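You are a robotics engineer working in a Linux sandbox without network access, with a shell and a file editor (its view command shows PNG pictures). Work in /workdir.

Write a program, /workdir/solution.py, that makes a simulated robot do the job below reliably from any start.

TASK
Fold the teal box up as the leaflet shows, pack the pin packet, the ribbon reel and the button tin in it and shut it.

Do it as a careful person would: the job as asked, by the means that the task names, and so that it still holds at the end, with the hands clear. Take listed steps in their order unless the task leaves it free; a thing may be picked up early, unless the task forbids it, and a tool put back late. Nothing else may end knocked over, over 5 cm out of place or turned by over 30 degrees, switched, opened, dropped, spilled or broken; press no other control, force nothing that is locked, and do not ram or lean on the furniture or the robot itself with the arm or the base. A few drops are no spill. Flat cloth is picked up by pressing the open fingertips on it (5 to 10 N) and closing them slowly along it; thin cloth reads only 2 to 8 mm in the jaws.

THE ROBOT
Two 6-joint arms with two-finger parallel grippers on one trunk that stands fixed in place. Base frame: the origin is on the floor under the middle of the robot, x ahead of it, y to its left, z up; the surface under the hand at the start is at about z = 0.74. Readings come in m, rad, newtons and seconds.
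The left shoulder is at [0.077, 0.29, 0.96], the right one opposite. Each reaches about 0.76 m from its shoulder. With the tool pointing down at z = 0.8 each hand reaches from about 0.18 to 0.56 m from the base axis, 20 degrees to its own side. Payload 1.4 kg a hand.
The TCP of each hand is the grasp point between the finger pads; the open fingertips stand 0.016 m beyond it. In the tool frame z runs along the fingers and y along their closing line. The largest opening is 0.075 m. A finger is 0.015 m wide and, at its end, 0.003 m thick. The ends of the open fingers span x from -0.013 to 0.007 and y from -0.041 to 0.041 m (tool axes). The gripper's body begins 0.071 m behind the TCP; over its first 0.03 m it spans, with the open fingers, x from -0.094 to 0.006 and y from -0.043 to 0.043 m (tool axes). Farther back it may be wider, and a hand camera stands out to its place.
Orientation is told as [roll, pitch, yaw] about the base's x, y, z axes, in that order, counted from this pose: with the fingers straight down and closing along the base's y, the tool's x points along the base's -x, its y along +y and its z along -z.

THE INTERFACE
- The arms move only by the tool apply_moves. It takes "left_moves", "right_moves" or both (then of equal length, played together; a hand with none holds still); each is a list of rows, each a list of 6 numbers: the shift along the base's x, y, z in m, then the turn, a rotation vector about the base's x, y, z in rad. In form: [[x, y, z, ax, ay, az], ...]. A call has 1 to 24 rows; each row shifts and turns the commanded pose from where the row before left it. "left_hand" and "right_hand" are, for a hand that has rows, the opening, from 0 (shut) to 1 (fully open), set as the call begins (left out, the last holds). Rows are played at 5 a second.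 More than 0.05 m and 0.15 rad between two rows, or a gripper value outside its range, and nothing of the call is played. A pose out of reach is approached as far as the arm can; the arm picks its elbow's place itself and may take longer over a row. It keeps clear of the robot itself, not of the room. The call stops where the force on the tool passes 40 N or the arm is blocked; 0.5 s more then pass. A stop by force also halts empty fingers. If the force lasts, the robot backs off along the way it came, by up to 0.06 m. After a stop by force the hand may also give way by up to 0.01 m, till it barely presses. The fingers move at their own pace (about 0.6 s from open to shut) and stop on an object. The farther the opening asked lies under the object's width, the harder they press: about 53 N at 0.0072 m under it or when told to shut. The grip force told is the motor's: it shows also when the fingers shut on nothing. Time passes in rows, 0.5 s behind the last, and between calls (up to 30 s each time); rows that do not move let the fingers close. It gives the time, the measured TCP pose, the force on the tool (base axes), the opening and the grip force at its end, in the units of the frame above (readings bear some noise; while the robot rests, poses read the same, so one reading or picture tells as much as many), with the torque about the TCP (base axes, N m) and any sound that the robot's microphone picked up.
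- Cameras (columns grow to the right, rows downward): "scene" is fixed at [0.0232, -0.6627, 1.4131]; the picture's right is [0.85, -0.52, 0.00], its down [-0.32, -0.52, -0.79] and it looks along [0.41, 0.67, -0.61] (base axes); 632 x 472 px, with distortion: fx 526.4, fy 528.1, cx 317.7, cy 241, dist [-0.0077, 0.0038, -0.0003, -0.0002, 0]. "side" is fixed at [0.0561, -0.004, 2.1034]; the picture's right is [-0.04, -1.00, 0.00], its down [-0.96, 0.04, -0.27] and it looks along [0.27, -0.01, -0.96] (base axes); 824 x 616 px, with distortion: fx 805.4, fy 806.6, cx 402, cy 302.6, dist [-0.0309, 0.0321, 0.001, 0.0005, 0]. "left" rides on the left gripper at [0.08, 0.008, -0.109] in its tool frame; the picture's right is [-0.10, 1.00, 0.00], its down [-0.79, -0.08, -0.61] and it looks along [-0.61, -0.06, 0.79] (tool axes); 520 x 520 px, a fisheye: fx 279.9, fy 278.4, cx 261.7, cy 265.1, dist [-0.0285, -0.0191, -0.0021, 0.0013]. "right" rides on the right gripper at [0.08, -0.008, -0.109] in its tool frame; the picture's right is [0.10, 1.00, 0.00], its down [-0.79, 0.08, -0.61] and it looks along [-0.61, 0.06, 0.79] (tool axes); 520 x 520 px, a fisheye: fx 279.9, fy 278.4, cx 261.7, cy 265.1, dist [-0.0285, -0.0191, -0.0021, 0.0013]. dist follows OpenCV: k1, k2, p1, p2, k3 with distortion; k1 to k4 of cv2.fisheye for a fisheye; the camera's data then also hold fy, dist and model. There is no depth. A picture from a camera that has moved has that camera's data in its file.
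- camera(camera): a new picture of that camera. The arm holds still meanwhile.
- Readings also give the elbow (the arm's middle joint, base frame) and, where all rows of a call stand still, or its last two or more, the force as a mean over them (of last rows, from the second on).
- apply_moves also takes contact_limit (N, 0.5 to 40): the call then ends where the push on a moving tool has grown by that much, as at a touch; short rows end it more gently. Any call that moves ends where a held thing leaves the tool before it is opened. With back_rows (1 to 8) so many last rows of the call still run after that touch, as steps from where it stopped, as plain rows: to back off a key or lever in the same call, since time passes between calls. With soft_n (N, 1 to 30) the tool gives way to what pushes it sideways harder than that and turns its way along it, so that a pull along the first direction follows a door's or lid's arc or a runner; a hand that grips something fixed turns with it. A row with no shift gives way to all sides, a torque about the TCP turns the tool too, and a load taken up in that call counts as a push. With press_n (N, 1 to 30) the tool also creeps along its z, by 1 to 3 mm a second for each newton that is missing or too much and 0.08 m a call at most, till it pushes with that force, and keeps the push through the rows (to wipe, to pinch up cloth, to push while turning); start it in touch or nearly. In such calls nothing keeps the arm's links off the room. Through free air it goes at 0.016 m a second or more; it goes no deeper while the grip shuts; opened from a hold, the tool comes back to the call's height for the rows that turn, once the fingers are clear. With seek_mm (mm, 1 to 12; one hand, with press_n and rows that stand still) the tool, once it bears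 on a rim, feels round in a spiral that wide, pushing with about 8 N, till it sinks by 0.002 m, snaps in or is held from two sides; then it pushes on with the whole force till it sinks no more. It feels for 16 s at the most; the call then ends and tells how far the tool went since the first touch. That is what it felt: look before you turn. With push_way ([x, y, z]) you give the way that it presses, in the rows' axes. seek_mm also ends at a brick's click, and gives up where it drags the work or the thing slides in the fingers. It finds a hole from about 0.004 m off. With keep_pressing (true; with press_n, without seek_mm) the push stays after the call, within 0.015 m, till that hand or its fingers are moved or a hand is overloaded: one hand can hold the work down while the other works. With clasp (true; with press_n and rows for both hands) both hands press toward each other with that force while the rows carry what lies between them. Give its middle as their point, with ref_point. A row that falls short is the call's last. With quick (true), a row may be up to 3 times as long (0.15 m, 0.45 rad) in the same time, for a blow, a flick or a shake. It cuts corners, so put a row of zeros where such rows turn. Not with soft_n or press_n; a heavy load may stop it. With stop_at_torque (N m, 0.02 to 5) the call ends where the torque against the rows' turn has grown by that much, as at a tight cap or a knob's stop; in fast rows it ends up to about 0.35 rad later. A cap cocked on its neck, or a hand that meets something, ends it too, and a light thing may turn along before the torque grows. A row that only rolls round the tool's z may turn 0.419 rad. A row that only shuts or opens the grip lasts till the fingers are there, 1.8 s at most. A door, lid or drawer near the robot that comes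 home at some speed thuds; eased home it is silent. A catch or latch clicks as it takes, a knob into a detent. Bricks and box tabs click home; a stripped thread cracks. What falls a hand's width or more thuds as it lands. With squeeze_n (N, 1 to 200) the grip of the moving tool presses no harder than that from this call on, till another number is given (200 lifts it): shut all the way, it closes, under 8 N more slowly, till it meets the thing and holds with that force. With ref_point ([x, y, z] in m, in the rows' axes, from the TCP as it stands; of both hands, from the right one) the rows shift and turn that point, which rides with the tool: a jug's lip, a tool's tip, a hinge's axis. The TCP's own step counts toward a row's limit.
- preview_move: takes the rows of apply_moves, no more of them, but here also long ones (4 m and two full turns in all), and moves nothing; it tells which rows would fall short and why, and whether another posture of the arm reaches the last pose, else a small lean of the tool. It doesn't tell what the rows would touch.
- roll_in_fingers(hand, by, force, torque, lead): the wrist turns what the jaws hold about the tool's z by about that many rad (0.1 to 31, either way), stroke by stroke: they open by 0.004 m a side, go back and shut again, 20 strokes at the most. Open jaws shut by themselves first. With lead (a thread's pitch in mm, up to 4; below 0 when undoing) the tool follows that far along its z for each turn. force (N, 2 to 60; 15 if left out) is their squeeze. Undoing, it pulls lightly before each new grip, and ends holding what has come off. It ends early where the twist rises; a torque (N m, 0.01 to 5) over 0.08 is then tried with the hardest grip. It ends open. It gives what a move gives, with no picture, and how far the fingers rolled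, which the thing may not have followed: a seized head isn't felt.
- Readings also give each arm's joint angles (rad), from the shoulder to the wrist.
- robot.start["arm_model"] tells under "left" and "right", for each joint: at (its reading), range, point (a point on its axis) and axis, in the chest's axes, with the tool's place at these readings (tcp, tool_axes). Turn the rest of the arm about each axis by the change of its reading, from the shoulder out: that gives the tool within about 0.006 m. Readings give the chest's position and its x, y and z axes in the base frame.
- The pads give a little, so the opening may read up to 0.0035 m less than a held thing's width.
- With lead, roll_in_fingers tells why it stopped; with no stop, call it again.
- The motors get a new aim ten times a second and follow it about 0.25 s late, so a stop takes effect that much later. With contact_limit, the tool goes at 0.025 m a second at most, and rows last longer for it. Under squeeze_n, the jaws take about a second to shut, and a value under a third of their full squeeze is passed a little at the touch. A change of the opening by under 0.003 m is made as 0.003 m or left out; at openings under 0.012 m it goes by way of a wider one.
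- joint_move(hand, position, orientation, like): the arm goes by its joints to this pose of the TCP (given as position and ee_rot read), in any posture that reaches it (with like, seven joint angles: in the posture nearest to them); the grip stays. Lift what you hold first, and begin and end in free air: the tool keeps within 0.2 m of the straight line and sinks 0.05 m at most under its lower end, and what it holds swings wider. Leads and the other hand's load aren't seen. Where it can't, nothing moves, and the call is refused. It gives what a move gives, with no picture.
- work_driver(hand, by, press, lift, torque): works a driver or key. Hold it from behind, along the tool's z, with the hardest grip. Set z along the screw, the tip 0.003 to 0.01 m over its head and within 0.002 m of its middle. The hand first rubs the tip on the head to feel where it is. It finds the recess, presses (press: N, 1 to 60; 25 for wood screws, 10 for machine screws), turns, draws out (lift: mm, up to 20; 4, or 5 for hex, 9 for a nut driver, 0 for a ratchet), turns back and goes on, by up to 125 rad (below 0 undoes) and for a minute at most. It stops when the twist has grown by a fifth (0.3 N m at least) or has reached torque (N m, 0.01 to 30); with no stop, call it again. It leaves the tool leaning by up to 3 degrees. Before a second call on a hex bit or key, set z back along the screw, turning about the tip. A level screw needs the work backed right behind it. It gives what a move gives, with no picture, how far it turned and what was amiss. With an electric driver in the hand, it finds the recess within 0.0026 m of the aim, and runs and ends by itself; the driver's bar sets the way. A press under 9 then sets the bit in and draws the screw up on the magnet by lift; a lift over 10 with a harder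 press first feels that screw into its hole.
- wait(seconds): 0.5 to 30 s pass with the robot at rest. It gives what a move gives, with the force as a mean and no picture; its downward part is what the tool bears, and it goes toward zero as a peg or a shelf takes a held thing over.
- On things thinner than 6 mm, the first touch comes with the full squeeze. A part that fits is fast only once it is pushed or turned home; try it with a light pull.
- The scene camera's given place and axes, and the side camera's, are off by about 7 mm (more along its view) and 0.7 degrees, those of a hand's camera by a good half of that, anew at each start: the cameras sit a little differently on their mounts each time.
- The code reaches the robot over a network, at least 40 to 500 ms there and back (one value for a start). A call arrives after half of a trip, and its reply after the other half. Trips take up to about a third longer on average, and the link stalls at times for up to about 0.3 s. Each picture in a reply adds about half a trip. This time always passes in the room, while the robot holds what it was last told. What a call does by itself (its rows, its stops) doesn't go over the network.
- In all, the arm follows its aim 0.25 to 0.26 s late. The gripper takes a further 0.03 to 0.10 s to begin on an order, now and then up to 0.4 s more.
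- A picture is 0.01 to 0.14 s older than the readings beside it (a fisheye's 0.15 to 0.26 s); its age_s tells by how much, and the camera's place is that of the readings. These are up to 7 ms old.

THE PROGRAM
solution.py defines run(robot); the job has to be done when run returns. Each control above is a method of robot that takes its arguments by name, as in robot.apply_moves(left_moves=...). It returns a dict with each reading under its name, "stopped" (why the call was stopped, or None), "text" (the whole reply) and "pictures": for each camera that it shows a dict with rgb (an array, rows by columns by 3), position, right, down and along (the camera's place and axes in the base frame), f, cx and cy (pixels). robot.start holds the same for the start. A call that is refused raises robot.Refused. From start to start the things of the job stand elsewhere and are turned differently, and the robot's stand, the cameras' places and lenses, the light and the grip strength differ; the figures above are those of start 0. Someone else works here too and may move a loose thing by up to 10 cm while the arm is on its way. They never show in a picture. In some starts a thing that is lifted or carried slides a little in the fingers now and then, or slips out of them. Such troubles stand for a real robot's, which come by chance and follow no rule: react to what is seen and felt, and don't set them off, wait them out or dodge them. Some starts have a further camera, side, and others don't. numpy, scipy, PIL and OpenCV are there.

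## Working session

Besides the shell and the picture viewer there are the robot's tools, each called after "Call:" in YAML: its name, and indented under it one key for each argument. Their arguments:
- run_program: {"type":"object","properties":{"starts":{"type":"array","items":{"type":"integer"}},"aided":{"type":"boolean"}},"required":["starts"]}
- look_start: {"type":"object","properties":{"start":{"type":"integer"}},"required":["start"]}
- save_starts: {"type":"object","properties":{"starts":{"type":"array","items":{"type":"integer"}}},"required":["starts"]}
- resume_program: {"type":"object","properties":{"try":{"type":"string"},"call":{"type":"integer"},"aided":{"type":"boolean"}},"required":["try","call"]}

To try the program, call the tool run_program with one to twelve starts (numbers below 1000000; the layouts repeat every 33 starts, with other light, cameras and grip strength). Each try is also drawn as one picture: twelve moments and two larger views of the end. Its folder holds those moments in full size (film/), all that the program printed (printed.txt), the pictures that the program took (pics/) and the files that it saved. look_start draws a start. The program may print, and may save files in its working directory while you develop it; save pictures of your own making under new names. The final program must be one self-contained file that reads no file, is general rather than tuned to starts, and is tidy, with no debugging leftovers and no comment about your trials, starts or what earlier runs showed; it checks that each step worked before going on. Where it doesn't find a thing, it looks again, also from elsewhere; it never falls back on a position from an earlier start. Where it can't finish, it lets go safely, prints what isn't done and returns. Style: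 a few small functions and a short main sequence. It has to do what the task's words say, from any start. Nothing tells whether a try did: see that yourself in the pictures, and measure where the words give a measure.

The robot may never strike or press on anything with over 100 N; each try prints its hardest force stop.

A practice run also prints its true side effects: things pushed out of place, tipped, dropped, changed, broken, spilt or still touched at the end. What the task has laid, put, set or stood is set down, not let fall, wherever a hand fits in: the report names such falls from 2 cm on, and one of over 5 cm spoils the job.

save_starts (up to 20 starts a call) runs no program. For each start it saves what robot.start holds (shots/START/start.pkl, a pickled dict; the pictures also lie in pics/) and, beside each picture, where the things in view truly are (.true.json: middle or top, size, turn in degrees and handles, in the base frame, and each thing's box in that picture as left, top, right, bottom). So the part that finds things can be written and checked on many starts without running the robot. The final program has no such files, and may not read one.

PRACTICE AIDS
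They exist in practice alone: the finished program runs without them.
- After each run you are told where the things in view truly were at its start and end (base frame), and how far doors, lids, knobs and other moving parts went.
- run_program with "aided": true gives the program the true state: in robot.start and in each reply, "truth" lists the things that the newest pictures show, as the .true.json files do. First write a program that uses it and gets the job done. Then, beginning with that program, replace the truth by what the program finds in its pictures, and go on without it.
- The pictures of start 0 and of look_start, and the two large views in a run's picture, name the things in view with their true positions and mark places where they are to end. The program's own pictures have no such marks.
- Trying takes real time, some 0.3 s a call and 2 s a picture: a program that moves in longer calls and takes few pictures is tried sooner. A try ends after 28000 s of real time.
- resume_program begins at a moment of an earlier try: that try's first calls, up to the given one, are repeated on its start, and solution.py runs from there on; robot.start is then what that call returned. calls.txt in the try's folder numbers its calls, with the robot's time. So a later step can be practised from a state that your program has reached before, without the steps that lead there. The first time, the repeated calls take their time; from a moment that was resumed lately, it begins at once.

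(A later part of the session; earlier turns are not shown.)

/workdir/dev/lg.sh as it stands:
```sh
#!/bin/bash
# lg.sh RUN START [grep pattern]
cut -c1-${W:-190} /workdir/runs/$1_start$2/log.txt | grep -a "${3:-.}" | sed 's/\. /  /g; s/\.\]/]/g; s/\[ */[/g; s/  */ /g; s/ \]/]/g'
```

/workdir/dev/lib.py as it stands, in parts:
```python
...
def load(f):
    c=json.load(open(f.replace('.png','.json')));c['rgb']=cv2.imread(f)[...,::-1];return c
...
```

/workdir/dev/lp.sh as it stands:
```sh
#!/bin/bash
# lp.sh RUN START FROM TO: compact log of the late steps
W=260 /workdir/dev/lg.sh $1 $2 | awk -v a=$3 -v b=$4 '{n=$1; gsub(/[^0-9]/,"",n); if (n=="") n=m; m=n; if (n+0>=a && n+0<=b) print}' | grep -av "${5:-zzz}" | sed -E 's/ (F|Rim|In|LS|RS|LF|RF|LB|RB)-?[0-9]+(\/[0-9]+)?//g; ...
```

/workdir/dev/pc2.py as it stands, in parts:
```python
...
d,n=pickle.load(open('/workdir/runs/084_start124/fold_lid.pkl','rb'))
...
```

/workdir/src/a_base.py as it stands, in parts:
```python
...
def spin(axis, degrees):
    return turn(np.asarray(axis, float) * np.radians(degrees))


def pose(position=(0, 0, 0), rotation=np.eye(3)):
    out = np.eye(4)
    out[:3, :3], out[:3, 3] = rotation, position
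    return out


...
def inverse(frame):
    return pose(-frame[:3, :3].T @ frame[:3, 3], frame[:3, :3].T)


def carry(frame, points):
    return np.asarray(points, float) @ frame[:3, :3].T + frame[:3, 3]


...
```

```bash
cd /workdir && sed -n '/^def press_over/,/^def lift_edge/p' src/h_fold.py; grep -n '^ROLL\|^CLOSING\|^PACKING' src/*.py; cat src/a_base.py | sed -n 1,98p
```

```text
def press_over(job, clamp, peak, hold):
    """With the outer fingertip, press a panel that is past upright further over, and keep it there a while."""
    lever = clamp.inside * sin(ROLL) + 1
    tips = [np.array([clamp.inside + lever * cos(now) + 1.35 * sin(now), lever * sin(now) - 1.35 * cos(now) - 1.35])
            for now in np.linspace(90 + ROLL, peak, 4)]
    job.move("right", *[clamp.at(np.linalg.norm(tip), heading(tip), down=26, outer=outer, inward=7)
                        for tip, outer in zip(tips, (3, 7, 9, 9))],
             gap=np.linalg.norm(tips[-1]), squeeze_n=14, speed=8, rest=2)
    job.wait(hold)
    clamp.follow(job.arms["right"])
    job.move("right", clamp.at(job.arms["right"].gap, ROLL, down=14), speed=25)


def stroke(job, name, bend, *how):
    """Stand astride a crease, bend its panel on as far as one grip takes it, and let go."""
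    steady(job)
    arm = job.arms["right"]
    option = job.choose("right", clamp_options(name), lambda *option: Clamp(job.box, name, *option).route())
    job.hover("right", Clamp(job.box, name, *option).route()[0][0], gap=OPEN)
    clamp = Clamp(job.box, name, *option)
    job.unsure = ROLLED if name in ROLLED else [name]
    aside = pose(max(0, clamp.inside + clamp.edge - 59) * clamp.line[:3, 1])
    job.move("right", aside @ clamp.at(OPEN, -2, 55)[0], aside @ clamp.at(OPEN, -2, 12)[0], clamp.at(OPEN, -2, 12),
             speed=20, gap=OPEN, rest=1, free=True)
    job.settle("right", 3.5)
    job.move("right", clamp.at(OPEN, -2, -1), speed=7)
    close_in(job, clamp)
    expected, roll = bend(job, clamp, *how)
    job.box = job.box.bent(expected)
    clamp.follow(arm)
    job.move("right", clamp.at(0.7 * arm.gap + 0.3 * OPEN, 0.9 * roll, down=12), clamp.at(OPEN, 0.6 * roll, down=10),
             clamp.at(OPEN, 5, down=6), clamp.at(OPEN, 5), gap=OPEN, squeeze_n=200, speed=25)
    job.move("right", clamp.at(OPEN, -2, 60), speed=20, rest=1, free=True)


def crease_up(job, name, enough, peak=154, hold=12):
    """Crease a panel, stroke by stroke, till it stands by itself at enough degrees."""
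    job.repeat(lambda: stroke(job, name, lift_edge, peak, hold), lambda: job.box.angles[name] >= enough, 7)
    if job.box.angles[name] < enough - 10:
        raise Trouble(f"the {name} does not stay folded")


def fold_sides(job):
    """Raise one side where the blank lies, take the blank by it to the right hand, and raise the other."""
    def ease(name):
        routes = [Clamp(job.box, name, *option).route() for option in clamp_options(name)]
        lift = max(10 * min(job.room("right", route), 0.05) + job.arms["right"].bending(*route[-1])[1] for route in routes)
        return lift + min(0.6, 3 * dragging_grip(job, job.box.bent({name: 60}), clear_of_tray(job, FOLDING[0]))[1])

    first, second = sorted(SIDES, key=ease, reverse=True)
    job.station = None
    crease_up(job, first, 55)
    job.station = FOLDING
    crease_up(job, second, 81)
    crease_up(job, first, 81)


# ---------------------------------------------------------------- ears and front wall

def ear_grip(box, name, angle, flip, lean, twist=0.0):
    """The hand that pinches an ear from above, leaning toward its root, and twists it inward with twist (N mm)."""
    ear = box.bent({PANELS[name][0]: 89, name: angle}).panels()[name]
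    down = -np.sign(ear[2, 0]) * X
    tool = ear @ hand_at(3 * down + 42 * Y, cos(lean) * down + sin(lean) * Y, Z * flip)
    return pushing(tool, np.zeros(3), torque=twist * ear[:3, 0])


def bend_ear(job, name):
    def arc(first, last, grip, twist=0.0):
        return [ear_grip(job.box, name, angle, *grip, twist) for angle in np.linspace(first, last, 9)]

    steady(job)
    start = max(job.box.angles[name], 14)
    top, *grip = job.choose("right", [(top, flip, lean) for top in (155, 150, 145, 135) for lean in (0, -12, 12)
                                      for flip in (1, -1)], lambda top, *grip: arc(start, top, grip))
    job.hover("right", raised(ear_grip(job.box, name, start, *grip)[0], 55), gap=OPEN)
    tool, job.unsure = ear_grip(job.box, name, start, *grip)[0], [name]
    job.move("right", raised(tool, 40), tool, speed=12)
    if not 1 < job.grip("right", 0) < 5:
        raise Trouble("the ear is not between the fingers")
    job.move("right", *arc(start, top, grip, 230), speed=25, rest=1)
    job.wait(12 if "front" in name else 5)
    job.move("right", *arc(top, 0.59 * top, grip, 20), speed=25)
    job.box = job.box.bent({name: 0.58 * top})
    job.grip("right", 25)
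    job.move("right", raised(job.arms["right"].goal(), 35))
    job.move("right", raised(job.arms["right"].goal(), 22), gap=OPEN, rest=1, free=True)


def fold_ears(job):
    for name, enough in (("right back ear", 76), ("left back ear", 76), ("right front ear", 84), ("left front ear", 84)):
        if not job.repeat(lambda: bend_ear(job, name), lambda: job.box.angles[name] >= enough, 3):
            if job.box.angles[name] < enough - 10:
                raise Trouble(f"the {name} does not stay folded")


def astride(box, flip, tip, lean, gap, inward=0.0, down=0.0):
    """A hand astride the front wall, with its outer fingertip at (y, z) of the box and leaning out to the front."""
    rotation, frame, outer = spin(X, lean), box.frame(), TIP - flip * gap / 2 * Y
    tool = frame @ hand_at(np.r_[0.0, tip], rotation @ -Z, rotation @ Y * flip, outer)
    return pushing(tool, inward * frame[:3, 1] - down * Z), gap


def curl_of(box):
    return box.angles["rim"] + box.angles["inner"]


def rolling_way(box, flip):
    """The outer finger pushes the front wall upright; the inner one goes round the inner wall and folds it down."""
    def point(name, local, **angles):
        return carry(Box(np.zeros(3), box.angles).bent(angles).panels()[name], local)[1:] - (0, TABLE)

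    def push(front, force, off=0.0):
        y, z = min(point("inner", (0, 0, -2), front=front), point("front", (0, 43, -CARD / 2), front=front), key=lambda p: p[0])
        return astride(box, flip, (y - off, np.clip(z - 11, 12, 36)), 0, OPEN, force, min(force, 2.5))

    def fold(curl, height, inward, down):
        rim = np.interp(curl, [first, 180], [box.angles["rim"], 80])
        tip = np.array([-75.5, height])
        span = point("inner", (0, 28, -CARD / 2), front=92, rim=rim, inner=curl - rim) - tip
        return astride(box, flip, tip, heading(span), np.linalg.norm(span), inward, down)

    front, first = box.angles["front"], min(curl_of(box), 140)
    way = [push(front, 0, off=8)]
    way += [push(front + share * (92 - front), 1.5 + 1.5 * share) for share in (0.3, 0.6, 0.85, 1)]
    way += [astride(box, flip, (-75.5, 36), lean, gap, 4, 2.5) for lean, gap in ((45, OPEN), (48, 62), (46, 50))]
    return way + [fold(*row) for row in [(first, 36, 2.5, 2.5), (100, 36, 1.5, 4), (115, 32, 1.5, 5.5), (130, 27, 2, 6), (150, 23, 2.5, 6)]
                  if row[0] >= first]


def roll_front(job):
    """Roll the front wall over the ears, pinch both walls, and wipe the inner one down till its tabs click home."""
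    def at(height, gap, inward=0.0, down=0.0, inner=-68.5):
        return astride(job.box, flip, (inner - gap, height), 0, gap, inward, down)[0]

    steady(job)
    flip, = job.choose("right", [(1,), (-1,)], lambda flip: [stop for stop, _ in rolling_way(job.box, flip)])
    job.hover("right", raised(rolling_way(job.box, flip)[0][0][0], 70), gap=OPEN, over=85)
    ((start, _), _), *way = rolling_way(job.box, flip)
    job.unsure, clicks = ROLLED, job.clicks
    job.move("right", raised(start, 65), raised(start, 30), squeeze_n=25, rest=1, free=True)
    job.settle("right")
    job.move("right", start, speed=10)
    job.box = job.box.bent({"front": 50, "rim": 38, "inner": 55})
    job.insist("right", way, most=9, slack=9)
    job.move("right", at(19, 10, 3, 5), gap=0, squeeze_n=50, speed=4, rest=3)
    if job.clicks == clicks and job.arms["right"].gap < 15:
        job.move("right", at(19, 10, -10, 5), speed=12)
        job.move("right", at(19, 19, -11, 5), gap=19, rest=1)
        if job.clicks == clicks:
            job.move("right", at(17, 19, -11, 14), speed=8, rest=1)
    if job.arms["right"].gap < 22:
        job.box = job.box.bent(LOCKED)
    job.move("right", at(20, 30, inner=-58), gap=30, squeeze_n=200, speed=25)
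    job.move("right", at(22, OPEN, inner=-28), gap=OPEN)
    job.move("right", at(95, OPEN, inner=-28), rest=1, free=True)


def press_home(job, force):
    """Press on the top of the rolled wall, over its tabs."""
    def tool(flip):
        return job.box.frame() @ hand_at(np.array([0, -71, 47.0]), -Z, X * flip)

    steady(job)
    flip, = job.choose("right", [(1,), (-1,)], lambda flip: [tool(flip), raised(tool(flip), 45)])
    job.hover("right", raised(tool(flip), 45), gap=OPEN)
    job.move("right", raised(tool(flip), 10), rest=1, free=True)
    job.settle("right")
    job.move("right", tool(flip), pushing(tool(flip), -force * Z), speed=9, rest=3)
    job.move("right", tool(flip), raised(tool(flip), 45), rest=1)


def fold_front(job):
    """Crease the inner wall, the wall's top and the front wall till a finger can push it, and roll it in."""
    def step():
        nonlocal lifts
        if job.box.angles["front"] < 8 and curl_of(job.box) < 68:
            stroke(job, "rim", crease_rim)
        elif job.box.angles["front"] < (37 if lifts < 3 else 29):
            stroke(job, "front", lift_front)
            lifts += 1
        else:
            lifts = min(lifts, 2)
            roll_front(job)

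    lifts = 0
    if not job.repeat(step, lambda: job.box.angles["front"] > 80, 14):
        raise Trouble("the front wall does not stay rolled in")
    for force in (18, 26, 30):
        job.repeat(lambda: press_home(job, force), lambda: job.clicks, 1)
    if job.box.angles["front"] < 80:
        raise Trouble("the front wall's tabs do not catch")
src/d_box.py:42:ROLLED, RAISED = ("front", "rim", "inner"), ("back", "lid", "flap")
src/h_fold.py:7:CLOSING = (PACKING[0], (3, -25, CARD + TALL), 51)
src/h_fold.py:156:ROLL = 31.0
import re
from itertools import product, takewhile

import cv2
import numpy as np
from scipy.linalg import block_diag
from scipy.ndimage import map_coordinates
from scipy.optimize import least_squares
from scipy.spatial.transform import Rotation

# Lengths are in mm, hinge angles in degrees, joint angles in rad, poses are 4 x 4 matrices.
HANDS = ("left", "right")
TABLE, TABLE_FAR = 740.0, 780.0
X, Y, Z = np.eye(3)
DOWN = np.diag([-1.0, 1.0, -1.0])


class Trouble(Exception):
    """A step that could not be done."""


class NoRoom(Trouble):
    """A step that an arm cannot do where the box now is."""


# ---------------------------------------------------------------- geometry

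def turn(vector):
    return cv2.Rodrigues(np.asarray(vector, float))[0]


def turn_of(rotation):
    return Rotation.from_matrix(rotation).as_rotvec()


def spin(axis, degrees):
    return turn(np.asarray(axis, float) * np.radians(degrees))


def pose(position=(0, 0, 0), rotation=np.eye(3)):
    out = np.eye(4)
    out[:3, :3], out[:3, 3] = rotation, position
    return out


def about(point, rotation):
    return pose(point - rotation @ point, rotation)


def inverse(frame):
    return pose(-frame[:3, :3].T @ frame[:3, 3], frame[:3, :3].T)


def carry(frame, points):
    return np.asarray(points, float) @ frame[:3, :3].T + frame[:3, 3]


def unit(vector):
    return np.asarray(vector, float) / np.maximum(np.linalg.norm(vector, axis=-1, keepdims=True), 1e-9)


def between(a, b, share):
    return pose(a[:3, 3] + share * (b[:3, 3] - a[:3, 3]),
                turn(share * turn_of(b[:3, :3] @ a[:3, :3].T)) @ a[:3, :3])


def step_between(a, b):
    return np.r_[b[:3, 3] - a[:3, 3], turn_of(b[:3, :3] @ a[:3, :3].T)]


def nudged(frame, step):
    return pose(frame[:3, 3] + step[:3], turn(step[3:]) @ frame[:3, :3])


def distance(a, b):
    """How far apart two poses are, in mm; a turn counts as it moves a point 150 mm out."""
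    step = step_between(a, b)
    return max(np.linalg.norm(step[:3]), 150 * np.linalg.norm(step[3:]))


def raised(tool, height):
    return pose(height * Z) @ tool


def drawn_back(tool, length):
    return tool @ pose(-length * Z)


def sin(degrees):
    return np.sin(np.radians(degrees))


def cos(degrees):
    return np.cos(np.radians(degrees))


def heading(vector):
    return np.degrees(np.arctan2(vector[1], vector[0]))
```

```bash
cd /workdir && cat dev/pj.py; ls runs/090_start188/pics | tail -30; C=220 dev/lp.sh 090 188 470 524 | head -60
```

```text
import sys,glob,json
from PIL import Image
run,s=sys.argv[1:3];d=glob.glob(f'/workdir/runs/{run}_start{s}')[0]
fs=[glob.glob(f'{d}/pics/{n}_*.png')[0] if n.isdigit() else glob.glob(f'{d}/film/{n[1:]}_*.png')[0] for n in sys.argv[3:]]
ims=[Image.open(f).convert('RGB') for f in fs];ims=[i.resize((int(i.size[0]*440/i.size[1]),440)) for i in ims]
o=Image.new('RGB',(sum(i.size[0] for i in ims),440));x=0
for i in ims: o.paste(i,(x,0));x+=i.size[0]
o.save('/workdir/view/o.png')
589_right.json
589_right.png
600_right.json
600_right.png
611_left.json
611_left.png
623_right.json
623_right.png
632_right.json
632_right.png
642_left.json
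642_left.png
653_right.json
653_right.png
668_right.json
668_right.png
677_left.json
677_left.png
688_right.json
688_right.png
698_right.json
698_right.png
708_left.json
708_left.png
718_right.json
718_right.png
724_left.json
724_left.png
735_right.json
735_right.png
 m480 pick_up l [-18 -418 34] [2 0 -2] g64 f[0 0 0] [394 -171 -179] B45 Lid6 Fl75
 m483 pick_up l [-20 -419 10] [-0 -0 -0] g64 f[1 -0 1] [394 -171 -179] B45 Lid6 Fl75
 m484 pick_up l [-20 -418 8] [0 0 -2] g41 f[-0 -1 2] [394 -171 -179] B45 Lid6 Fl75
 m485 put_in l [-23 -418 65] [-3 0 1] g41 f[-0 1 -1] [394 -171 -179] B45 Lid6 Fl75
L492 t1264 l s0.83 [397 -173 -179] d[2.5 -1.7 -0.1] B48 Lid2 Fl74 |
 m494 set_down l [37 11 7] [1 1 2] g41 f[-0 -1 7] [394 -171 -179] B45
 m495 set_down l [39 10 4] [3 0 -1] g49 f[0 0 4] [394 -171 -179] B45
 m496 set_down l [37 12 75] [-2 2 -4] g49 f[-0 -0 -1] [394 -171 -179] B45
 m497 set_down l [38 9 121] [-0 -1 -7] g75 f[1 -3 -1] [394 -171 -179] B45 Lid6
L498 t1277 l s0.94 [396 -173 -179] d[1.7 -2.2 -0] B48 Lid2 Fl74 | Lid2/6
 m504 pick_up l [48 -408 37] [-0 -1 -1] g72 f[1 -0 0] [394 -171 -179] B45 Lid6 Fl75
 m505 pick_up l [48 -408 11] [0 -2 0] g72 f[1 0 1] [394 -171 -179] B45 Lid6 Fl75
 m506 pick_up l [49 -409 10] [1 -3 -1] g49 f[1 0 2] [394 -171 -179] B45 Lid6 Fl75
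 m507 put_in l [46 -408 69] [-2 -2 4] g49 f[-0 -0 -2] [394 -171 -179] B45 Lid6 Fl75
L515 t1322 l s0.65 [396 -174 -179] d[1.8 -3.1 -0.2] B48 Lid2 Fl74 | Lid2/6
 m520 set_down l [-29 41 5] [3 -1 -1] g49 f[0 -2 7] [394 -171 -179] B45 Lid6
 m521 set_down l [-29 42 5] [3 -0 -1] g57 f[-0 1 4] [395 -170 -179] B45 Lid6
 m522 set_down l [-28 44 77] [0 1 -2] g57 f[0 0 -2] [395 -170 -179] B45 Lid6
 m523 set_down l [-30 44 131] [-1 2 2] g75 f[-0 1 -0] [395 -170 -179] B45 Lid6 Fl75
L524 t1342 l s0.89 [396 -174 -179] d[1.1 -4 -0.5] B48 Lid2 Fl75 | Lid2/6
```

```bash
cd /workdir && ls runs/090_start188/pics | grep png | tr '\n' ' ' | cut -c1-2000 | tail -c 700; ls runs/090_start188/film; sed -n '/^def set_down/,$p' /dev/null; python3 dev/pj.py 090 188 $(ls runs/090_start188/pics | grep png | sed 's/_.*//' | awk '$1>525 && $1<570' | head -3)
```

```text
_right.png 250_right.png 261_right.png 272_right.png 286_right.png 300_right.png 311_right.png 321_right.png 331_right.png 335_right.png 358_right.png 367_right.png 375_right.png 378_left.png 386_right.png 399_right.png 410_right.png 422_right.png 427_right.png 438_right.png 448_right.png 460_right.png 463_right.png 474_right.png 483_right.png 496_right.png 499_right.png 509_right.png 512_right.png 518_right.png 533_left.png 546_left.png 552_left.png 557_left.png 570_left.png 579_left.png 589_right.png 600_right.png 611_left.png 623_right.png 632_right.png 642_left.png 653_right.png 668_right.png 677_left.png 688_right.png 698_right.png 708_left.png 718_right.png 724_left.png 735_right.png 
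00_0s.png
01_49s.png
02_119s.png
03_178s.png
04_259s.png
05_416s.png
06_590s.png
07_902s.png
08_1058s.png
09_1237s.png
10_1525s.png
11_1722s.png
```

View /workdir/view/o.png

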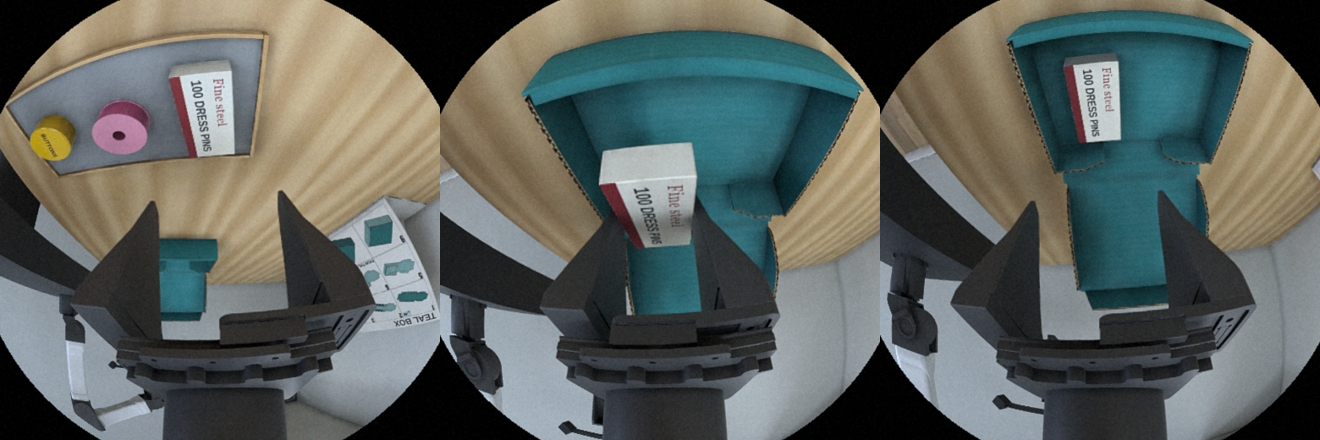

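```bash
cd /workdir && python3 dev/pj.py 090 188 589 600 f10; sed -n '/^def leaning/,/^def [a-z]/p' src/*.py | head -30; cat src/f_goods.py; grep -a "pick_up\|hover\|travel" runs/090_start188/log.txt | tail -12 | cut -c1-200; tail -c 1500 runs/090_start188/printed.txt
```

```text
def leaning(point, toward, lean, at=TIP, twist=0.0):
    """A hand that leans toward a side with its camera under it, and is then twisted about the vertical."""
    toward = unit(toward * (X + Y))
    tool = hand_at(point, -sin(lean) * toward - cos(lean) * Z, np.cross(toward, Z), at)
    return about(np.asarray(point, float), spin(Z, twist)) @ tool


class Job(Rig):
    """The rig with what it has seen: the box, the goods and the errors of its own readings."""

    def __init__(self, robot):
        super().__init__(robot)
        self.box, self.unsure, self.tray = Box((420, -150, -90)), (), None
        self.loose, self.boxed = {}, {}      # where the goods were seen, and where in the box
        self.bias, self.doubt = np.zeros(12), np.diag(np.r_[BIAS, BIAS, 30, 30, 10] ** 2)
        self.station = None      # where the box is to be worked on, and how it is held down there
        self.cramped = False     # whether a hand has found no room since the box was last put there
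        self.shut_at = None      # where the box was when its lid went home
        self.seen_from, self.picture, self.mount_miss = None, None, dict.fromkeys(HANDS, np.inf)

    @property
    def goods(self):
        return {**self.loose, **{name: self.box.frame() @ place for name, place in self.boxed.items()}}

    def found(self, name, place):
        self.loose[name], self.boxed[name] = place, inverse(self.box.frame()) @ place
        if not self.box.holds(place[:3, 3]):
            del self.boxed[name]

    def take_in(self, reply):


# ---------------------------------------------------------------- seeing the goods

PACKET, REEL, TIN = "pin packet", "ribbon reel", "button tin"
SIZES = {PACKET: (90, 42), REEL: (50, 50), TIN: (49, 49)}
TALL, TRAY = 20.0, 6.0


def colour_mark(name, colours):
    """How much each pixel looks like the packet's red stripe, the reel's pink or the tin's yellow."""
    red, green, blue = np.moveaxis(colours / (colours.sum(-1, keepdims=True) + 30), -1, 0)
    if name == PACKET:
        return np.clip((np.minimum(red - green, red + blue - 2 * green) - 0.06) / 0.1, 0, 1)
    if name == REEL:
        return np.maximum(np.clip((np.minimum(red, blue) - green - 0.005) / 0.03, 0, 1), 0.6 * (colours.min(-1) > 228))
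    return np.clip((np.minimum(2 * green - red - blue, red - blue) - 0.03) / 0.07, 0, 1)


def edge_ways(image):
    """The direction of the edge at each pixel as cosine and sine of twice its angle, faded where it is weak."""
    du, dv = (cv2.Sobel(image, cv2.CV_32F, *order).reshape(*image.shape[:2], -1) / 8 for order in ((0, 1), (1, 0)))
    uu, vv, uv = (du * du).sum(-1), (dv * dv).sum(-1), (du * dv).sum(-1)
    return np.stack([uu - vv, 2 * uv], -1) / (uu + vv + 0.03 ** 2)[..., None]


def top_template(name, yaw, cell):
    """The outline of a thing's top, and where its colour mark lies."""
    x, y, _ = np.moveaxis(table_points((0, 0), 54, cell, 0.0) @ spin(Z, yaw), -1, 0)
    length, width = SIZES[name]
    if name == PACKET:
        beyond, mark = np.maximum(np.abs(x) - length / 2, np.abs(y) - width / 2), (np.abs(x) < 42) & (np.abs(y + 17) < 3)
    else:
        beyond = np.hypot(x, y) - width / 2
        mark = (beyond < -3) - 0.5 * (np.abs(beyond - 14) < 3)
    band = np.clip(1 - np.abs(beyond) / (1.5 * cell), 0, 1)
    outline = edge_ways(beyond.astype(np.float32)) * band[..., None] / band.sum()
    return outline.astype(np.float32), (mark / (mark > 0).sum()).astype(np.float32)


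def match_top(name, view, camera, middle, reach, yaws, cell):
    points = table_points(middle, reach + 54, cell, middle[2] + TALL / 2)
    colours = cv2.GaussianBlur(view.sample(view.colour, view.project(points, camera)), (0, 0), 0.7)
    edges, marks = edge_ways(np.log(colours + 40) * (2 / cell)), colour_mark(name, colours) * (points[..., 0] < TABLE_FAR)
    best = (-np.inf, None)
    for yaw in yaws if name == PACKET else [0]:
        outline, mark = top_template(name, yaw, cell)
        scores = (cv2.matchTemplate(edges, outline, cv2.TM_CCORR)
                  * np.clip(2.5 * cv2.matchTemplate(marks.astype(np.float32), mark, cv2.TM_CCORR), 0, 1))
        if scores.max() > best[0]:
            shift = cell * np.array(np.unravel_index(scores.argmax(), scores.shape)) - reach
            best = scores.max(), (middle + np.r_[shift, 0], yaw)
    return best


def see_thing(name, view, camera, middle, reach):
    """How well a thing is seen within reach of a point, and its pose."""
    _, (middle, yaw) = match_top(name, view, camera, middle, reach, range(0, 360, 6), 2)
    score, (middle, yaw) = match_top(name, view, camera, middle, 5, yaw + np.arange(-4, 5), 1)
    return score, pose(middle, spin(Z, yaw))
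  m597 pick_up r tip[ 143. -418.   35.] off[-0.  1. -2.] g71 f[-1.  0.  0.] [ 395. -170. -179.] F89 Rim81 In98 LF90 RS89 RF90
  m598 pick_up r tip[ 142. -421.   21.] off[-1. -2. 11.] g71 f[0. 2. 4.] [ 395. -170. -179.] F89 Rim81 In98 LF90 RS89 RF90
  m599 pick_up r tip[ 143. -416.   64.] off[-0.  3. -7.] g63 f[-1. -0. -0.] [ 395. -170. -179.] F89 Rim81 In98 LF90 RS89 RF90
  m621 pick_up r tip[ 134. -373.   65.] off[0. 0. 0.] g71 f[2. 3. 1.] [ 395. -170. -179.] F89 Rim81 In98 LS88 LF90 RS89 RF90 RB89
  m631 pick_up r tip[ 142. -415.   34.] off[-1.  4. -3.] g71 f[-0.  1.  1.] [ 395. -170. -179.] F89 Rim81 In98 LF90 RS89 RF90
  m635 pick_up r tip[ 142. -420.   21.] off[-0. -2. 11.] g71 f[1. 2. 4.] [ 395. -170. -179.] F89 Rim81 In98 LF90 RS89 RF90
  m636 pick_up r tip[ 142. -419.   64.] off[-1. -1. -7.] g63 f[-0.  0. -0.] [ 395. -170. -179.] F89 Rim81 In98 LF90 RS89 RF90
  m651 pick_up r tip[ 134. -350.   74.] off[0. 0. 0.] g71 f[2. 2. 0.] [ 395. -170. -179.] F89 Rim81 In98 B45 LS88 LF90 RS89 RF90 RB89
  m667 pick_up r tip[ 134. -325.   75.] off[0. 0. 0.] g71 f[1. 2. 0.] [ 395. -170. -179.] F89 Rim81 In98 B45 LS88 LF90 LB90 RS89 RF90 RB89
  m676 pick_up r tip[ 144. -415.   35.] off[-0.  2. -2.] g71 f[-0.  1.  0.] [ 395. -170. -179.] F89 Rim81 In98 LF90 RS89 RF90
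  m678 pick_up r tip[ 145. -416.   21.] off[ 1. -0. 10.] g71 f[0. 2. 4.] [ 395. -170. -179.] F89 Rim81 In98 LF90 RS89 RF90
  m679 pick_up r tip[ 145. -418.   67.] off[ 1. -1. -4.] g63 f[ 0.  0. -0.] [ 395. -170. -179.] F89 Rim81 In98 LF90 RS89 RF90
PEAK 131
FAILED pack
t1722 F90 Rim80 In98 B47 Lid2 Fl73 LS89 LF94 LB92 LW90 RS90 RF91 RB90 RW96
```

View /workdir/view/o.png

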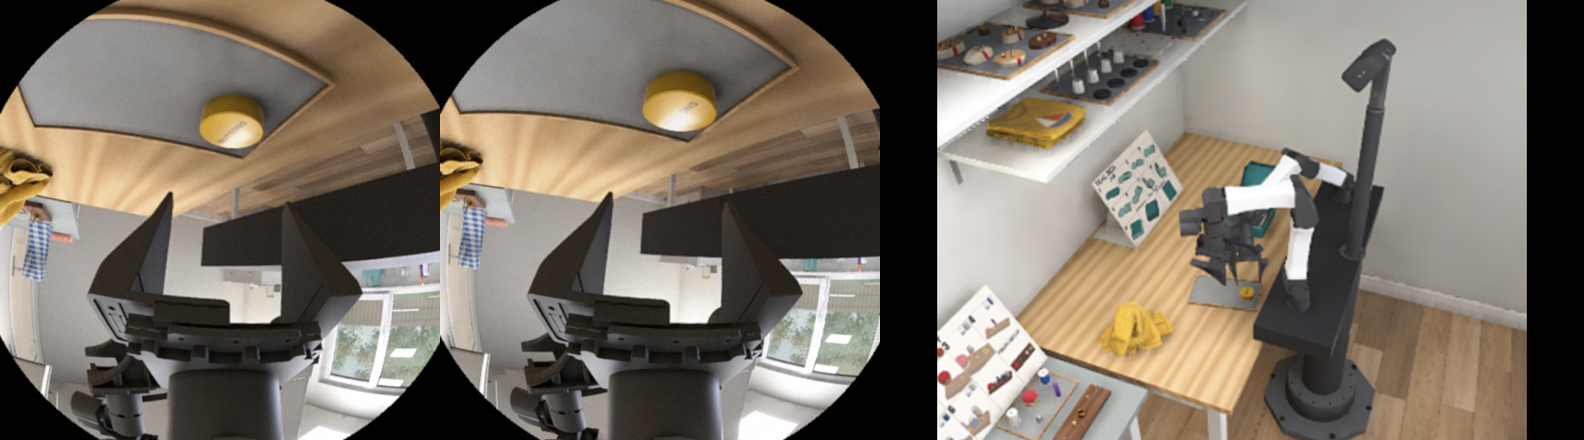

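```bash
cd /workdir && grep -n "tray" src/*.py | cut -c1-200; sed -n '/^def see_tray/,/^def [a-z]/p' src/*.py; sed -n 1,150p src/h_fold.py
```

```text
src/g_job.py:27:        self.box, self.unsure, self.tray = Box((420, -150, -90)), (), None
src/h_fold.py:33:            job.tray = np.array([place[:2, 3] for place in job.goods.values()])
src/h_fold.py:38:def clear_of_tray(job, place):
src/h_fold.py:39:    """A place for the box, swung round the right arm's base till it keeps off the tray."""
src/h_fold.py:43:        if np.linalg.norm(outline_points(box)[:, None, :2] - job.tray, axis=-1).min() > 110:
src/h_fold.py:107:    goal = clear_of_tray(job, place)
src/h_fold.py:146:        strayed = distance(job.box.frame(), clear_of_tray(job, place).frame()) > (18 if job.cramped else 48)
src/h_fold.py:148:        if strayed or not arm.load.any():
src/h_fold.py:150:        if strayed or not arm.load.any() or off > 16:
src/h_fold.py:360:        return lift + min(0.6, 3 * dragging_grip(job, job.box.bent({name: 60}), clear_of_tray(job, FOLDING[0]))[1])
src/i_lid.py:296:                    if distance(job.box.frame(), clear_of_tray(job, PACKING[0]).frame()) > 60:


# ---------------------------------------------------------------- moving and holding the box

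# Stations: the box's place, the spot by which the left hand holds it down there, and how far that hand leans.
FOLDING, PACKING = ((380, -350, -17), (10, 276, 3), 45), ((400, -165, -180), (0, -10, 3), 45)
CLOSING = (PACKING[0], (3, -25, CARD + TALL), 51)
TURNING = np.array([435.0, -295.0, 0])      # where its middle is while it is turned round


def survey(job):
    """Find the box and the goods, and learn the arms' errors on the way."""
    job.lookout("left", 0)
    job.find_box("right")
    job.lookout("right", 1)
    job.look("right")
    job.park("right")
    find_goods(job)
    job.park("left")


def find_goods(job):
    arm, scores = job.arms["left"], dict.fromkeys(SIZES, 0.6)
    for index in range(len(LOOKOUTS["left"])):
        job.lookout("left", index)
        job.look("left")
        for name in SIZES:
            score, place = see_thing(name, job.picture, arm.where() @ arm.mount, np.array([470, 100, TABLE + 16]), 300)
            if score > scores[name]:
                scores[name] = score
                job.found(name, place)
        if index and len(job.goods) == len(SIZES):
            job.tray = np.array([place[:2, 3] for place in job.goods.values()])
            return
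    raise Trouble("not all the goods are to be seen")


def clear_of_tray(job, place):
    """A place for the box, swung round the right arm's base till it keeps off the tray."""
    base = job.arms["right"].base
    for angle in range(0, -16, -1):
        box = job.box.moved(np.r_[carry(about(base, spin(Z, angle)), np.r_[place[:2], 0])[:2], place[2] + angle])
        if np.linalg.norm(outline_points(box)[:, None, :2] - job.tray, axis=-1).min() > 110:
            break
    return box


def way_to(box, goal):
    """Boxes along the way to a goal; a wide turn is made where there is room for it."""
    ends = [np.r_[carry(end.frame(), MIDDLE)[:2], end.place[2]] for end in (box, goal)]
    if abs(ends[1][2] - ends[0][2]) > 30:
        spot = np.array([TURNING[0], min(TURNING[1], ends[1][1])])
        ends[1:1] = [np.r_[spot, ends[0][2] + share * (ends[1][2] - ends[0][2])] for share in (0.15, 0.8)]
    marks = [mark for a, b in zip(ends, ends[1:])
             for mark in np.linspace(a, b, 2 + int(np.abs((b - a) / [20, 20, 7]).max()))[1:]]
    return [box] + [centred(box, mark, mark[2]) for mark in marks]


def wall_grip(box, name, along, flip, lean):
    """The hand that pinches a wall from above, leaning along it."""
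    if name == "front":
        return box.frame() @ hand_at(np.array([along, -73.2, 22]), spin(Y, lean) @ -Z, Y * flip)
    wall = box.bent({name: np.clip(box.angles[name], 80, 96)}).panels()[name]
    return wall @ hand_at(np.array([along, 22, 0]), spin(Z, lean) @ -Y, Z * flip)


def dragging_way(job, boxes, grip):
    """The hand's poses at some boxes, as far as it can follow them."""
    tools = (wall_grip(box, *grip) for box in boxes)
    return list(takewhile(lambda tool: job.room("right", [tool, raised(tool, 50)]) > 0.04, tools))


def dragging_grip(job, box, goal):
    """The grip that brings a box farthest toward a goal, and the share of the way that it does."""
    boxes, best = way_to(box, goal), (None, 0)
    walls = [name for name in ("front", *SIDES) if box.angles[name] > (38 if name in SIDES else 80)]
    for lean, along, name, flip in product((0, -20, 20), (0, -25, 25), walls, (1, -1)):
        share = (len(dragging_way(job, boxes, (name, along, flip, lean))) - 1) / (len(boxes) - 1)
        if share > best[1]:
            best = (name, along, flip, lean), share
        if share == 1:
            break
    return best


def drag(job, goal):
    """Take the box by a wall and bring it as far toward a goal as that grip allows."""
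    grip, share = dragging_grip(job, job.box, goal)
    if not share:
        raise Trouble("the box is out of reach")
    job.hover("right", raised(wall_grip(job.box, *grip), 50), gap=OPEN)
    boxes = way_to(job.box, goal)
    tools = dragging_way(job, boxes, grip) or [wall_grip(job.box, *grip)]
    out = 14 + 43 * cos(job.box.angles[grip[0]])      # how far beyond its crease a finger gets past the wall
    aside = pose(max(0, out - OPEN / 2) * job.box.hinge(grip[0])[:3, 1]) @ tools[0]
    job.move("right", raised(aside, 40), aside, gap=max(45, 2 * out), speed=12)
    job.move("right", tools[0], gap=45, speed=4)
    if not 1 < job.grip("right", 0) < 14:
        raise Trouble("the wall is not between the fingers")
    job.move("right", *[raised(tool, 3) for tool in tools], tools[-1], speed=25, rest=1)
    job.box = boxes[len(tools) - 1]
    job.grip("right", 45)
    job.move("right", raised(tools[-1], 55), gap=OPEN, rest=1, free=True)


def bring(job, place):
    goal = clear_of_tray(job, place)
    if distance(job.box.frame(), goal.frame()) > 18:
        job.park("left")
    if not job.repeat(lambda: drag(job, goal), lambda: distance(job.box.frame(), goal.frame()) < 18, 6):
        raise Trouble("the box could not be brought into reach")


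def hold_down(job, spot, slant):
    """Press the left hand's two fingertips on a spot, given in the box's frame, and leave them there."""
    arm, corner = job.arms["left"], np.array([6, 0, 16.0])
    goods = np.array([np.r_[thing[:3, 3] - 25 * Z, 45] for thing in job.goods.values()])

    def tool(lean, twist):
        point = carry(job.box.frame(), spot)
        return leaning(point, arm.base - point, lean, corner, twist)

    def step():
        square = (heading(job.box.frame()[:3, 1]) - heading(arm.base - carry(job.box.frame(), spot)) + 90) % 180 - 90
        options = [(lean, np.clip(square, -most, most)) for lean in (slant, slant - 4, slant - 8)
                   for most in (50, 40, 30, 20, 10, 0)]
        option = job.choose("left", [option for option in options if arm.room([tool(*option)], goods) > 0] or options,
                            lambda *option: [tool(*option), raised(tool(*option), 65)])
        job.hover("left", raised(tool(*option), 65), gap=OPEN)
        force = 11.5 * arm.bending(*pushing(tool(*option), -13 * Z, corner))[1]
        job.move("left", tool(*option), pushing(tool(*option), -force * Z, corner), speed=12, rest=1)
        if carry(arm.where(), corner)[2] > TABLE + spot[2] + 9:
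            raise Trouble("the left hand has met something")
        job.seen_from = "left"

    job.park("right")
    if not job.repeat(step, lambda: arm.load.any() and job.seen_from == "left", 4, "left"):
        raise Trouble("the box could not be held down")


def steady(job):
    """See to it that the box is at its station and held down there."""
    if job.station:
        (place, spot, lean), arm = job.station, job.arms["left"]
        off = np.linalg.norm((carry(arm.where(), TIP) - carry(job.box.frame(), spot))[:2])
        strayed = distance(job.box.frame(), clear_of_tray(job, place).frame()) > (18 if job.cramped else 48)
        job.cramped = False
        if strayed or not arm.load.any():
            bring(job, place)
        if strayed or not arm.load.any() or off > 16:
```

```bash
cd /workdir && cat dev/pc2.py; cat dev/trays.py | head -40; cat src/g_job.py | sed -n 30,195p
```

```text
from harness import *
from multiprocessing import Pool
d,n=pickle.load(open('/workdir/runs/084_start124/fold_lid.pkl','rb'))
TR=pickle.load(open('/workdir/dev/trays.pkl','rb'))
def one(S):
    job=Job.__new__(Job);job.__dict__.update(d);job.arms={h:Arm(h,start(S)) for h in HANDS}
    job.loose={n:pose(np.r_[TR[S][n][0][:2],756],spin(Z,TR[S][n][1])) for n in SIZES};job.boxed={};job.tray=np.array([p[:2,3] for p in job.goods.values()])
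    job.box=clear_of_tray(job,PACKING[0]);out=[]
    for name in SLOTS:
        try: p=plan_carry(job,name);out.append(f'{p[0][0]}{p[1][0]}>{p[2][0]}/{p[2][1]}'+('s' if p[1][2] else ''))
        except Trouble as e: out.append('X')
        job.found(name,job.box.frame()@pose(np.r_[SLOTS[name],12],spin(Z,90)))
    return f'{S}:'+' '.join(out)
with Pool(4) as p: print(' | '.join(p.map(one,range(33))))
import sys;sys.path.insert(0,'/workdir/dev')
from lib import *
TR={}
for s in range(33):
    T={}
    for f in glob.glob(f'shots/{s}/pics/*.true.json'):
        d=json.load(open(f));d=d['things'] if isinstance(d,dict) else d
        for t in d: T[t['name']]=t
    if s==0: print(list(T), T.get('goods tray'))
    TR[s]={k:(1000*np.array(T[k]['centre']),T[k].get('yaw')) for k in T if not k.startswith('teal box')}
pickle.dump(TR,open('dev/trays.pkl','wb'))
im=np.full((800,1150,3),255,np.uint8);P=lambda p:np.int32(np.c_[500-p[:,1],850-p[:,0]])
for x in range(100,851,100): cv2.line(im,(0,850-x),(1150,850-x),(220,220,220));cv2.putText(im,str(x),(0,850-x),0,.5,(0,0,0))
for y in range(-600,501,100): cv2.line(im,(500-y,0),(500-y,800),(220,220,220));cv2.putText(im,str(y),(500-y,790),0,.5,(0,0,0))
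for s,T in TR.items():
    if 'goods tray' not in T: print('no tray',s,list(T));continue
    c,a=T['goods tray'];r=carry(pose(c,spin(Z,a)),[[70,120,0],[-70,120,0],[-70,-120,0],[70,-120,0]])
    cv2.polylines(im,[P(r)],True,(200,100,0));k=r[:,1].argmin();cv2.putText(im,str(s),tuple(P(r)[k]),0,.5,(0,0,255))
    cv2.arrowedLine(im,*[tuple(p) for p in P(carry(Box(POSE[s]).frame(),[[0,0,0],[0,60,0]]))],(0,140,0));cv2.putText(im,str(s),tuple(P(POSE[s][None])[0]),0,.4,(0,140,0))
cv2.imwrite('view/a.png',im)
        self.station = None      # where the box is to be worked on, and how it is held down there
        self.cramped = False     # whether a hand has found no room since the box was last put there
        self.shut_at = None      # where the box was when its lid went home
        self.seen_from, self.picture, self.mount_miss = None, None, dict.fromkeys(HANDS, np.inf)

    @property
    def goods(self):
        return {**self.loose, **{name: self.box.frame() @ place for name, place in self.boxed.items()}}

    def found(self, name, place):
        self.loose[name], self.boxed[name] = place, inverse(self.box.frame()) @ place
        if not self.box.holds(place[:3, 3]):
            del self.boxed[name]

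    def take_in(self, reply):
        super().take_in(reply)
        self.seen_from = None

    def shoot(self, hand):
        """Take a picture; while the fingers are open it also tells how the camera is mounted."""
        arm, self.picture = self.arms[hand], View(self.robot.camera(camera=hand)["pictures"][hand])
        if self.mount_miss[hand] > 0.3 and arm.gap > OPEN - 1:
            mount, miss = find_mount(self.picture, hand)
            if miss < self.mount_miss[hand]:
                arm.mount, self.mount_miss[hand] = mount, miss
        return self.picture

    def look(self, hand, reach=120, turns=40):
        """Look at the box with a hand's camera and tell whether it was made out."""
        arm, view = self.arms[hand], self.shoot(hand)
        own = np.arange(6) + 6 * HANDS.index(hand)
        bias, spread = self.bias[own], np.sqrt(np.diag(self.doubt)[own] + PLAY ** 2)

        def camera_at(error):
            return arm.forward(arm.joints + error) @ arm.mount

        score, *sight = see_box(self.box, view, camera_at, bias, spread, self.unsure)
        if score < 0.75:
            box = search_box(self.box, view, camera_at(bias), reach, np.arange(-turns, turns + 1, 4))
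            box = search_box(box, view, camera_at(bias), 30, np.arange(-6, 7, 2))
            better, *other = see_box(box, view, camera_at, bias, spread, self.unsure)
            if better > max(score + 0.1, 0.55):
                score, sight, self.box = better, other, box
        self.score = score
        if score < 0.5:
            return False
        arm.error = self.absorb(own, *sight)
        self.unsure, self.seen_from = (), hand
        return True

    def absorb(self, own, angles, angle_spreads, stiffness, pull):
        """Weigh a sight against what was known, for a box that lay still, shifted a little or was moved."""
        mean = np.r_[self.bias, self.box.place, np.zeros(6), angles]
        unit_rows = np.eye(len(mean))
        to_state = np.r_[unit_rows[own] + unit_rows[15:21], unit_rows[12:15], unit_rows[21:]]
        stiffness, pull = to_state.T @ stiffness @ to_state, to_state.T @ (pull - stiffness @ to_state @ mean)
        trials = []
        for shift in (1, 7, 40):
            prior = block_diag(self.doubt + np.diag(np.r_[[0] * 12, shift, shift, shift / 2.5] ** 2),
                               np.diag(np.r_[PLAY, angle_spreads] ** 2))
            gain = unit_rows + stiffness @ prior
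            doubt = prior @ np.linalg.inv(gain)
            trials.append((pull @ doubt @ pull - np.linalg.slogdet(gain)[1], doubt))
        doubt = max(trials, key=lambda trial: trial[0])[1]
        mean = mean + doubt @ pull
        self.bias, self.doubt, self.box = mean[:12], doubt[:15, :15], box_of(to_state @ mean)
        self.box.place[2] = (self.box.place[2] + 290) % 360 - 290
        return (to_state @ mean)[:6]

    def travel(self, hand, target, over=65, **options):
        """Go through free air to a pose, with the fingertips at least so high over the table on the way."""
        arm = self.arms[hand]
        target = arm.in_reach(target)
        if distance(arm.goal(), target) > 35:
            skin = skin_points(self.box)
            skin[:, 3] = 0.09 * (skin[:, 2] - TABLE)
            start, *tools = arm.flight(target, over, skin)
            if distance(arm.goal(), start) > 8:
                self.move(hand, start, speed=25)
            if arm.adrift:
                self.realign(hand)
            self.play(hand, [split(tool) for tool in tools], rest=1, free=True, **options)
        if distance(arm.goal(), target) > 0.1:
            self.move(hand, target, rest=1, free=True, **options)
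        self.settle(hand)

    def lookout(self, hand, index):
        x, y, height, lean, twist = LOOKOUTS[hand][index]
        point = np.array([x, y, TABLE + height])
        self.travel(hand, leaning(point, self.arms[hand].base - point, lean, twist=twist), gap=OPEN, squeeze_n=200)

    def find_box(self, hand):
        """Look for the box from high up, from one place after another."""
        for index in range(len(LOOKOUTS[hand])):
            self.lookout(hand, index)
            if self.look(hand, reach=240, turns=180):
                return
        raise Trouble("the box is not to be seen")

    def see(self, hand):
        if not self.look(hand):
            self.find_box(hand)

    def hover(self, hand, target, **options):
        """Go to a pose over the box and look; if the box is not where it was, the step has to be planned anew."""
        before = self.box.frame()
        if self.seen_from != hand or distance(self.arms[hand].goal(), target) > 30:
            self.travel(hand, target, **options)
            self.see(hand)
        if distance(before, self.box.frame()) > 25 or distance(self.arms[hand].goal(), target) > 45:
            raise Trouble("the box has moved")

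    def room(self, hand, stops):
        other = self.arms[HANDS[hand == "left"]]
        return self.arms[hand].room(stops, other.balls(other.joints + other.error) + [0, 0, 0, 12])

    def choose(self, hand, options, route):
        """The first of some options whose route has ample room, else the one with the most."""
        arm = self.arms[hand]

        def merit(index):
            stops = route(*options[index])
            twist = abs(arm.solve(split(stops[0])[0])[0][5] - arm.joints[5])
            return min(self.room(hand, stops), 0.2) - 0.1 * index / len(options) - 0.02 * twist

        best = options[max(range(len(options)), key=merit)]
        if self.room(hand, route(*best)) < -0.02:
            raise NoRoom(f"the {hand} hand has no room for a step")
        return best

    def let_go(self, hand):
        """Stop pushing, open the fingers and draw the hand away; over the box's floor it goes straight up."""
        arm = self.arms[hand]
        here = arm.where()
        away = raised(here, 25) if hand == "left" or self.boxed and arm.lowest(here) < TABLE + 40 else drawn_back(here, 25)
        for stop in (here, away, raised(away, 45)):
            try:
                self.move(hand, arm.in_reach(stop), gap=OPEN, squeeze_n=200, speed=25)
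            except Trouble:
                continue

    def park(self, hand):
        arm = self.arms[hand]
        if arm.load.any():
            self.let_go(hand)
        if distance(arm.goal(), PARKS[hand]) > 30:
            self.travel(hand, PARKS[hand], gap=OPEN)

    def repeat(self, step, done, tries, hand="right"):
        """Do a step till it is seen to be done, and tell whether it is."""
        for _ in range(tries):
            if done():
                return True
            try:
                step()
            except Trouble as trouble:
                self.note(trouble)
                self.cramped |= isinstance(trouble, NoRoom)
                if self.seen_from != hand:
                    self.let_go(hand)
            if self.seen_from != hand:
                self.see(hand)
        return done()

    def note(self, trouble):
        print("trying again:", trouble)
```

```bash
cd /workdir/dev && python3 - <<'E'
from lib import *
import pickle
TR=pickle.load(open('trays.pkl','rb'))
import json,glob
for f in glob.glob('/workdir/shots/23/pics/*.true.json')[:1]:
    d=json.load(open(f));d=d['things'] if isinstance(d,dict) else d
    for t in d:
        if 'tray' in t['name']: print(t)
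for s in range(33):
    T=TR[s]
    c,a=T['goods tray'];fr=inverse(pose(c,spin(Z,a)))
    print(s,np.round(c[:2]),round(a),*[f"{n[:3]}{np.round(carry(fr,T[n][0])[:2])}" + (str(round((T[n][1]-a+90)%180-90)) if n==PACKET else '') for n in SIZES])
E
time python3 pc2.py
```

```text
{'name': 'goods tray', 'centre': [0.335, 0.23, 0.745], 'size': [0.14, 0.24, 0.01], 'yaw': -79.0, 'tilt': 0, 'foot_top_z': [0.74, 0.75], 'box': [222, 184, 367, 342]}
0 [366. 145.] 27 pin[ 1. 75.]3 rib[ 5. -0.] but[ -4. -76.]
1 [371. 229.] -22 pin[-1. 75.]3 rib[ 4. -0.] but[ -4. -76.]
0:l14>28/-90 r21>21/-90 r14>14/90 | 1:l28>28/-90 l47>47/-90 r21>21/90 | 2:l28>28/-90 r14>14/-90 r14>14/90 | 3:l28>28/-90 l47>47/-90 l35>35/-90 | 4:l28>28/-90 l47>47/-90 l35>35/-90 | 5:l28>28/-90 l47>47/-90 l35>35/-90 | 6:l28>28/-90 l47>47/-90 l35>35/-90 | 7:l28>28/-90 l47>47/-90 l35>35/-90 | 8:l28>28/-90 l47>47/-90 l35>35/-90 | 9:l28>28/-90 r7>7/90 r0>0/-90 | 10:l28>28/-90 l47>47/-90 l35>35/-90 | 11:l28>28/-90 r28>28/-70 r21>21/90 | 12:r14>14/90 r28>28/-70 l35>35/-90 | 13:l28>28/-90 r14>14/-90 r14>14/90 | 14:l28>28/-90 l47>47/-90 r14>14/90 | 15:r0>0/90 r0>0/90 r0>0/-90 | 16:r0>0/90 r0>0/90 r21>21/90 | 17:l28>28/-90 l47>47/-90 l35>35/-90 | 18:l28>28/-90 l47>47/-90 l35>35/-90 | 19:l28>28/-90 l47>47/-90 l35>35/-90 | 20:l28>28/-90 r28>28/-70 l35>35/-90 | 21:r14>14/90 r28>28/-70 l35>35/-70 | 22:l28>28/-90 l47>47/-90 l35>35/-90 | 23:l28>28/-90 l47>47/-90 r47>35/-70 | 24:l28>28/-90 l47>47/-90 l35>35/-90 | 25:r51>14/90s l53>47/-90s l47>35/-90 | 26:l28>28/-90 r14>14/-90 r14>14/90 | 27:l28>28/-90 l47>47/-90 l35>35/-90 | 28:l28>28/-90 l47>47/-90 l35>35/-90 | 29:r14>14/90 r28>28/-70 l35>35/-90 | 30:l42>42/-90 l47>47/-90 l35>35/-90 | 31:l28>28/-90 l47>47/-90 l35>35/-90 | 32:l28>28/-90 l47>47/-90 r21>21/90Traceback (most recent call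 last):
  File "<stdin>", line 11, in <module>
KeyError: 'goods tray'

real	5m39.421s
user	6m12.143s
sys	1m51.054s
```

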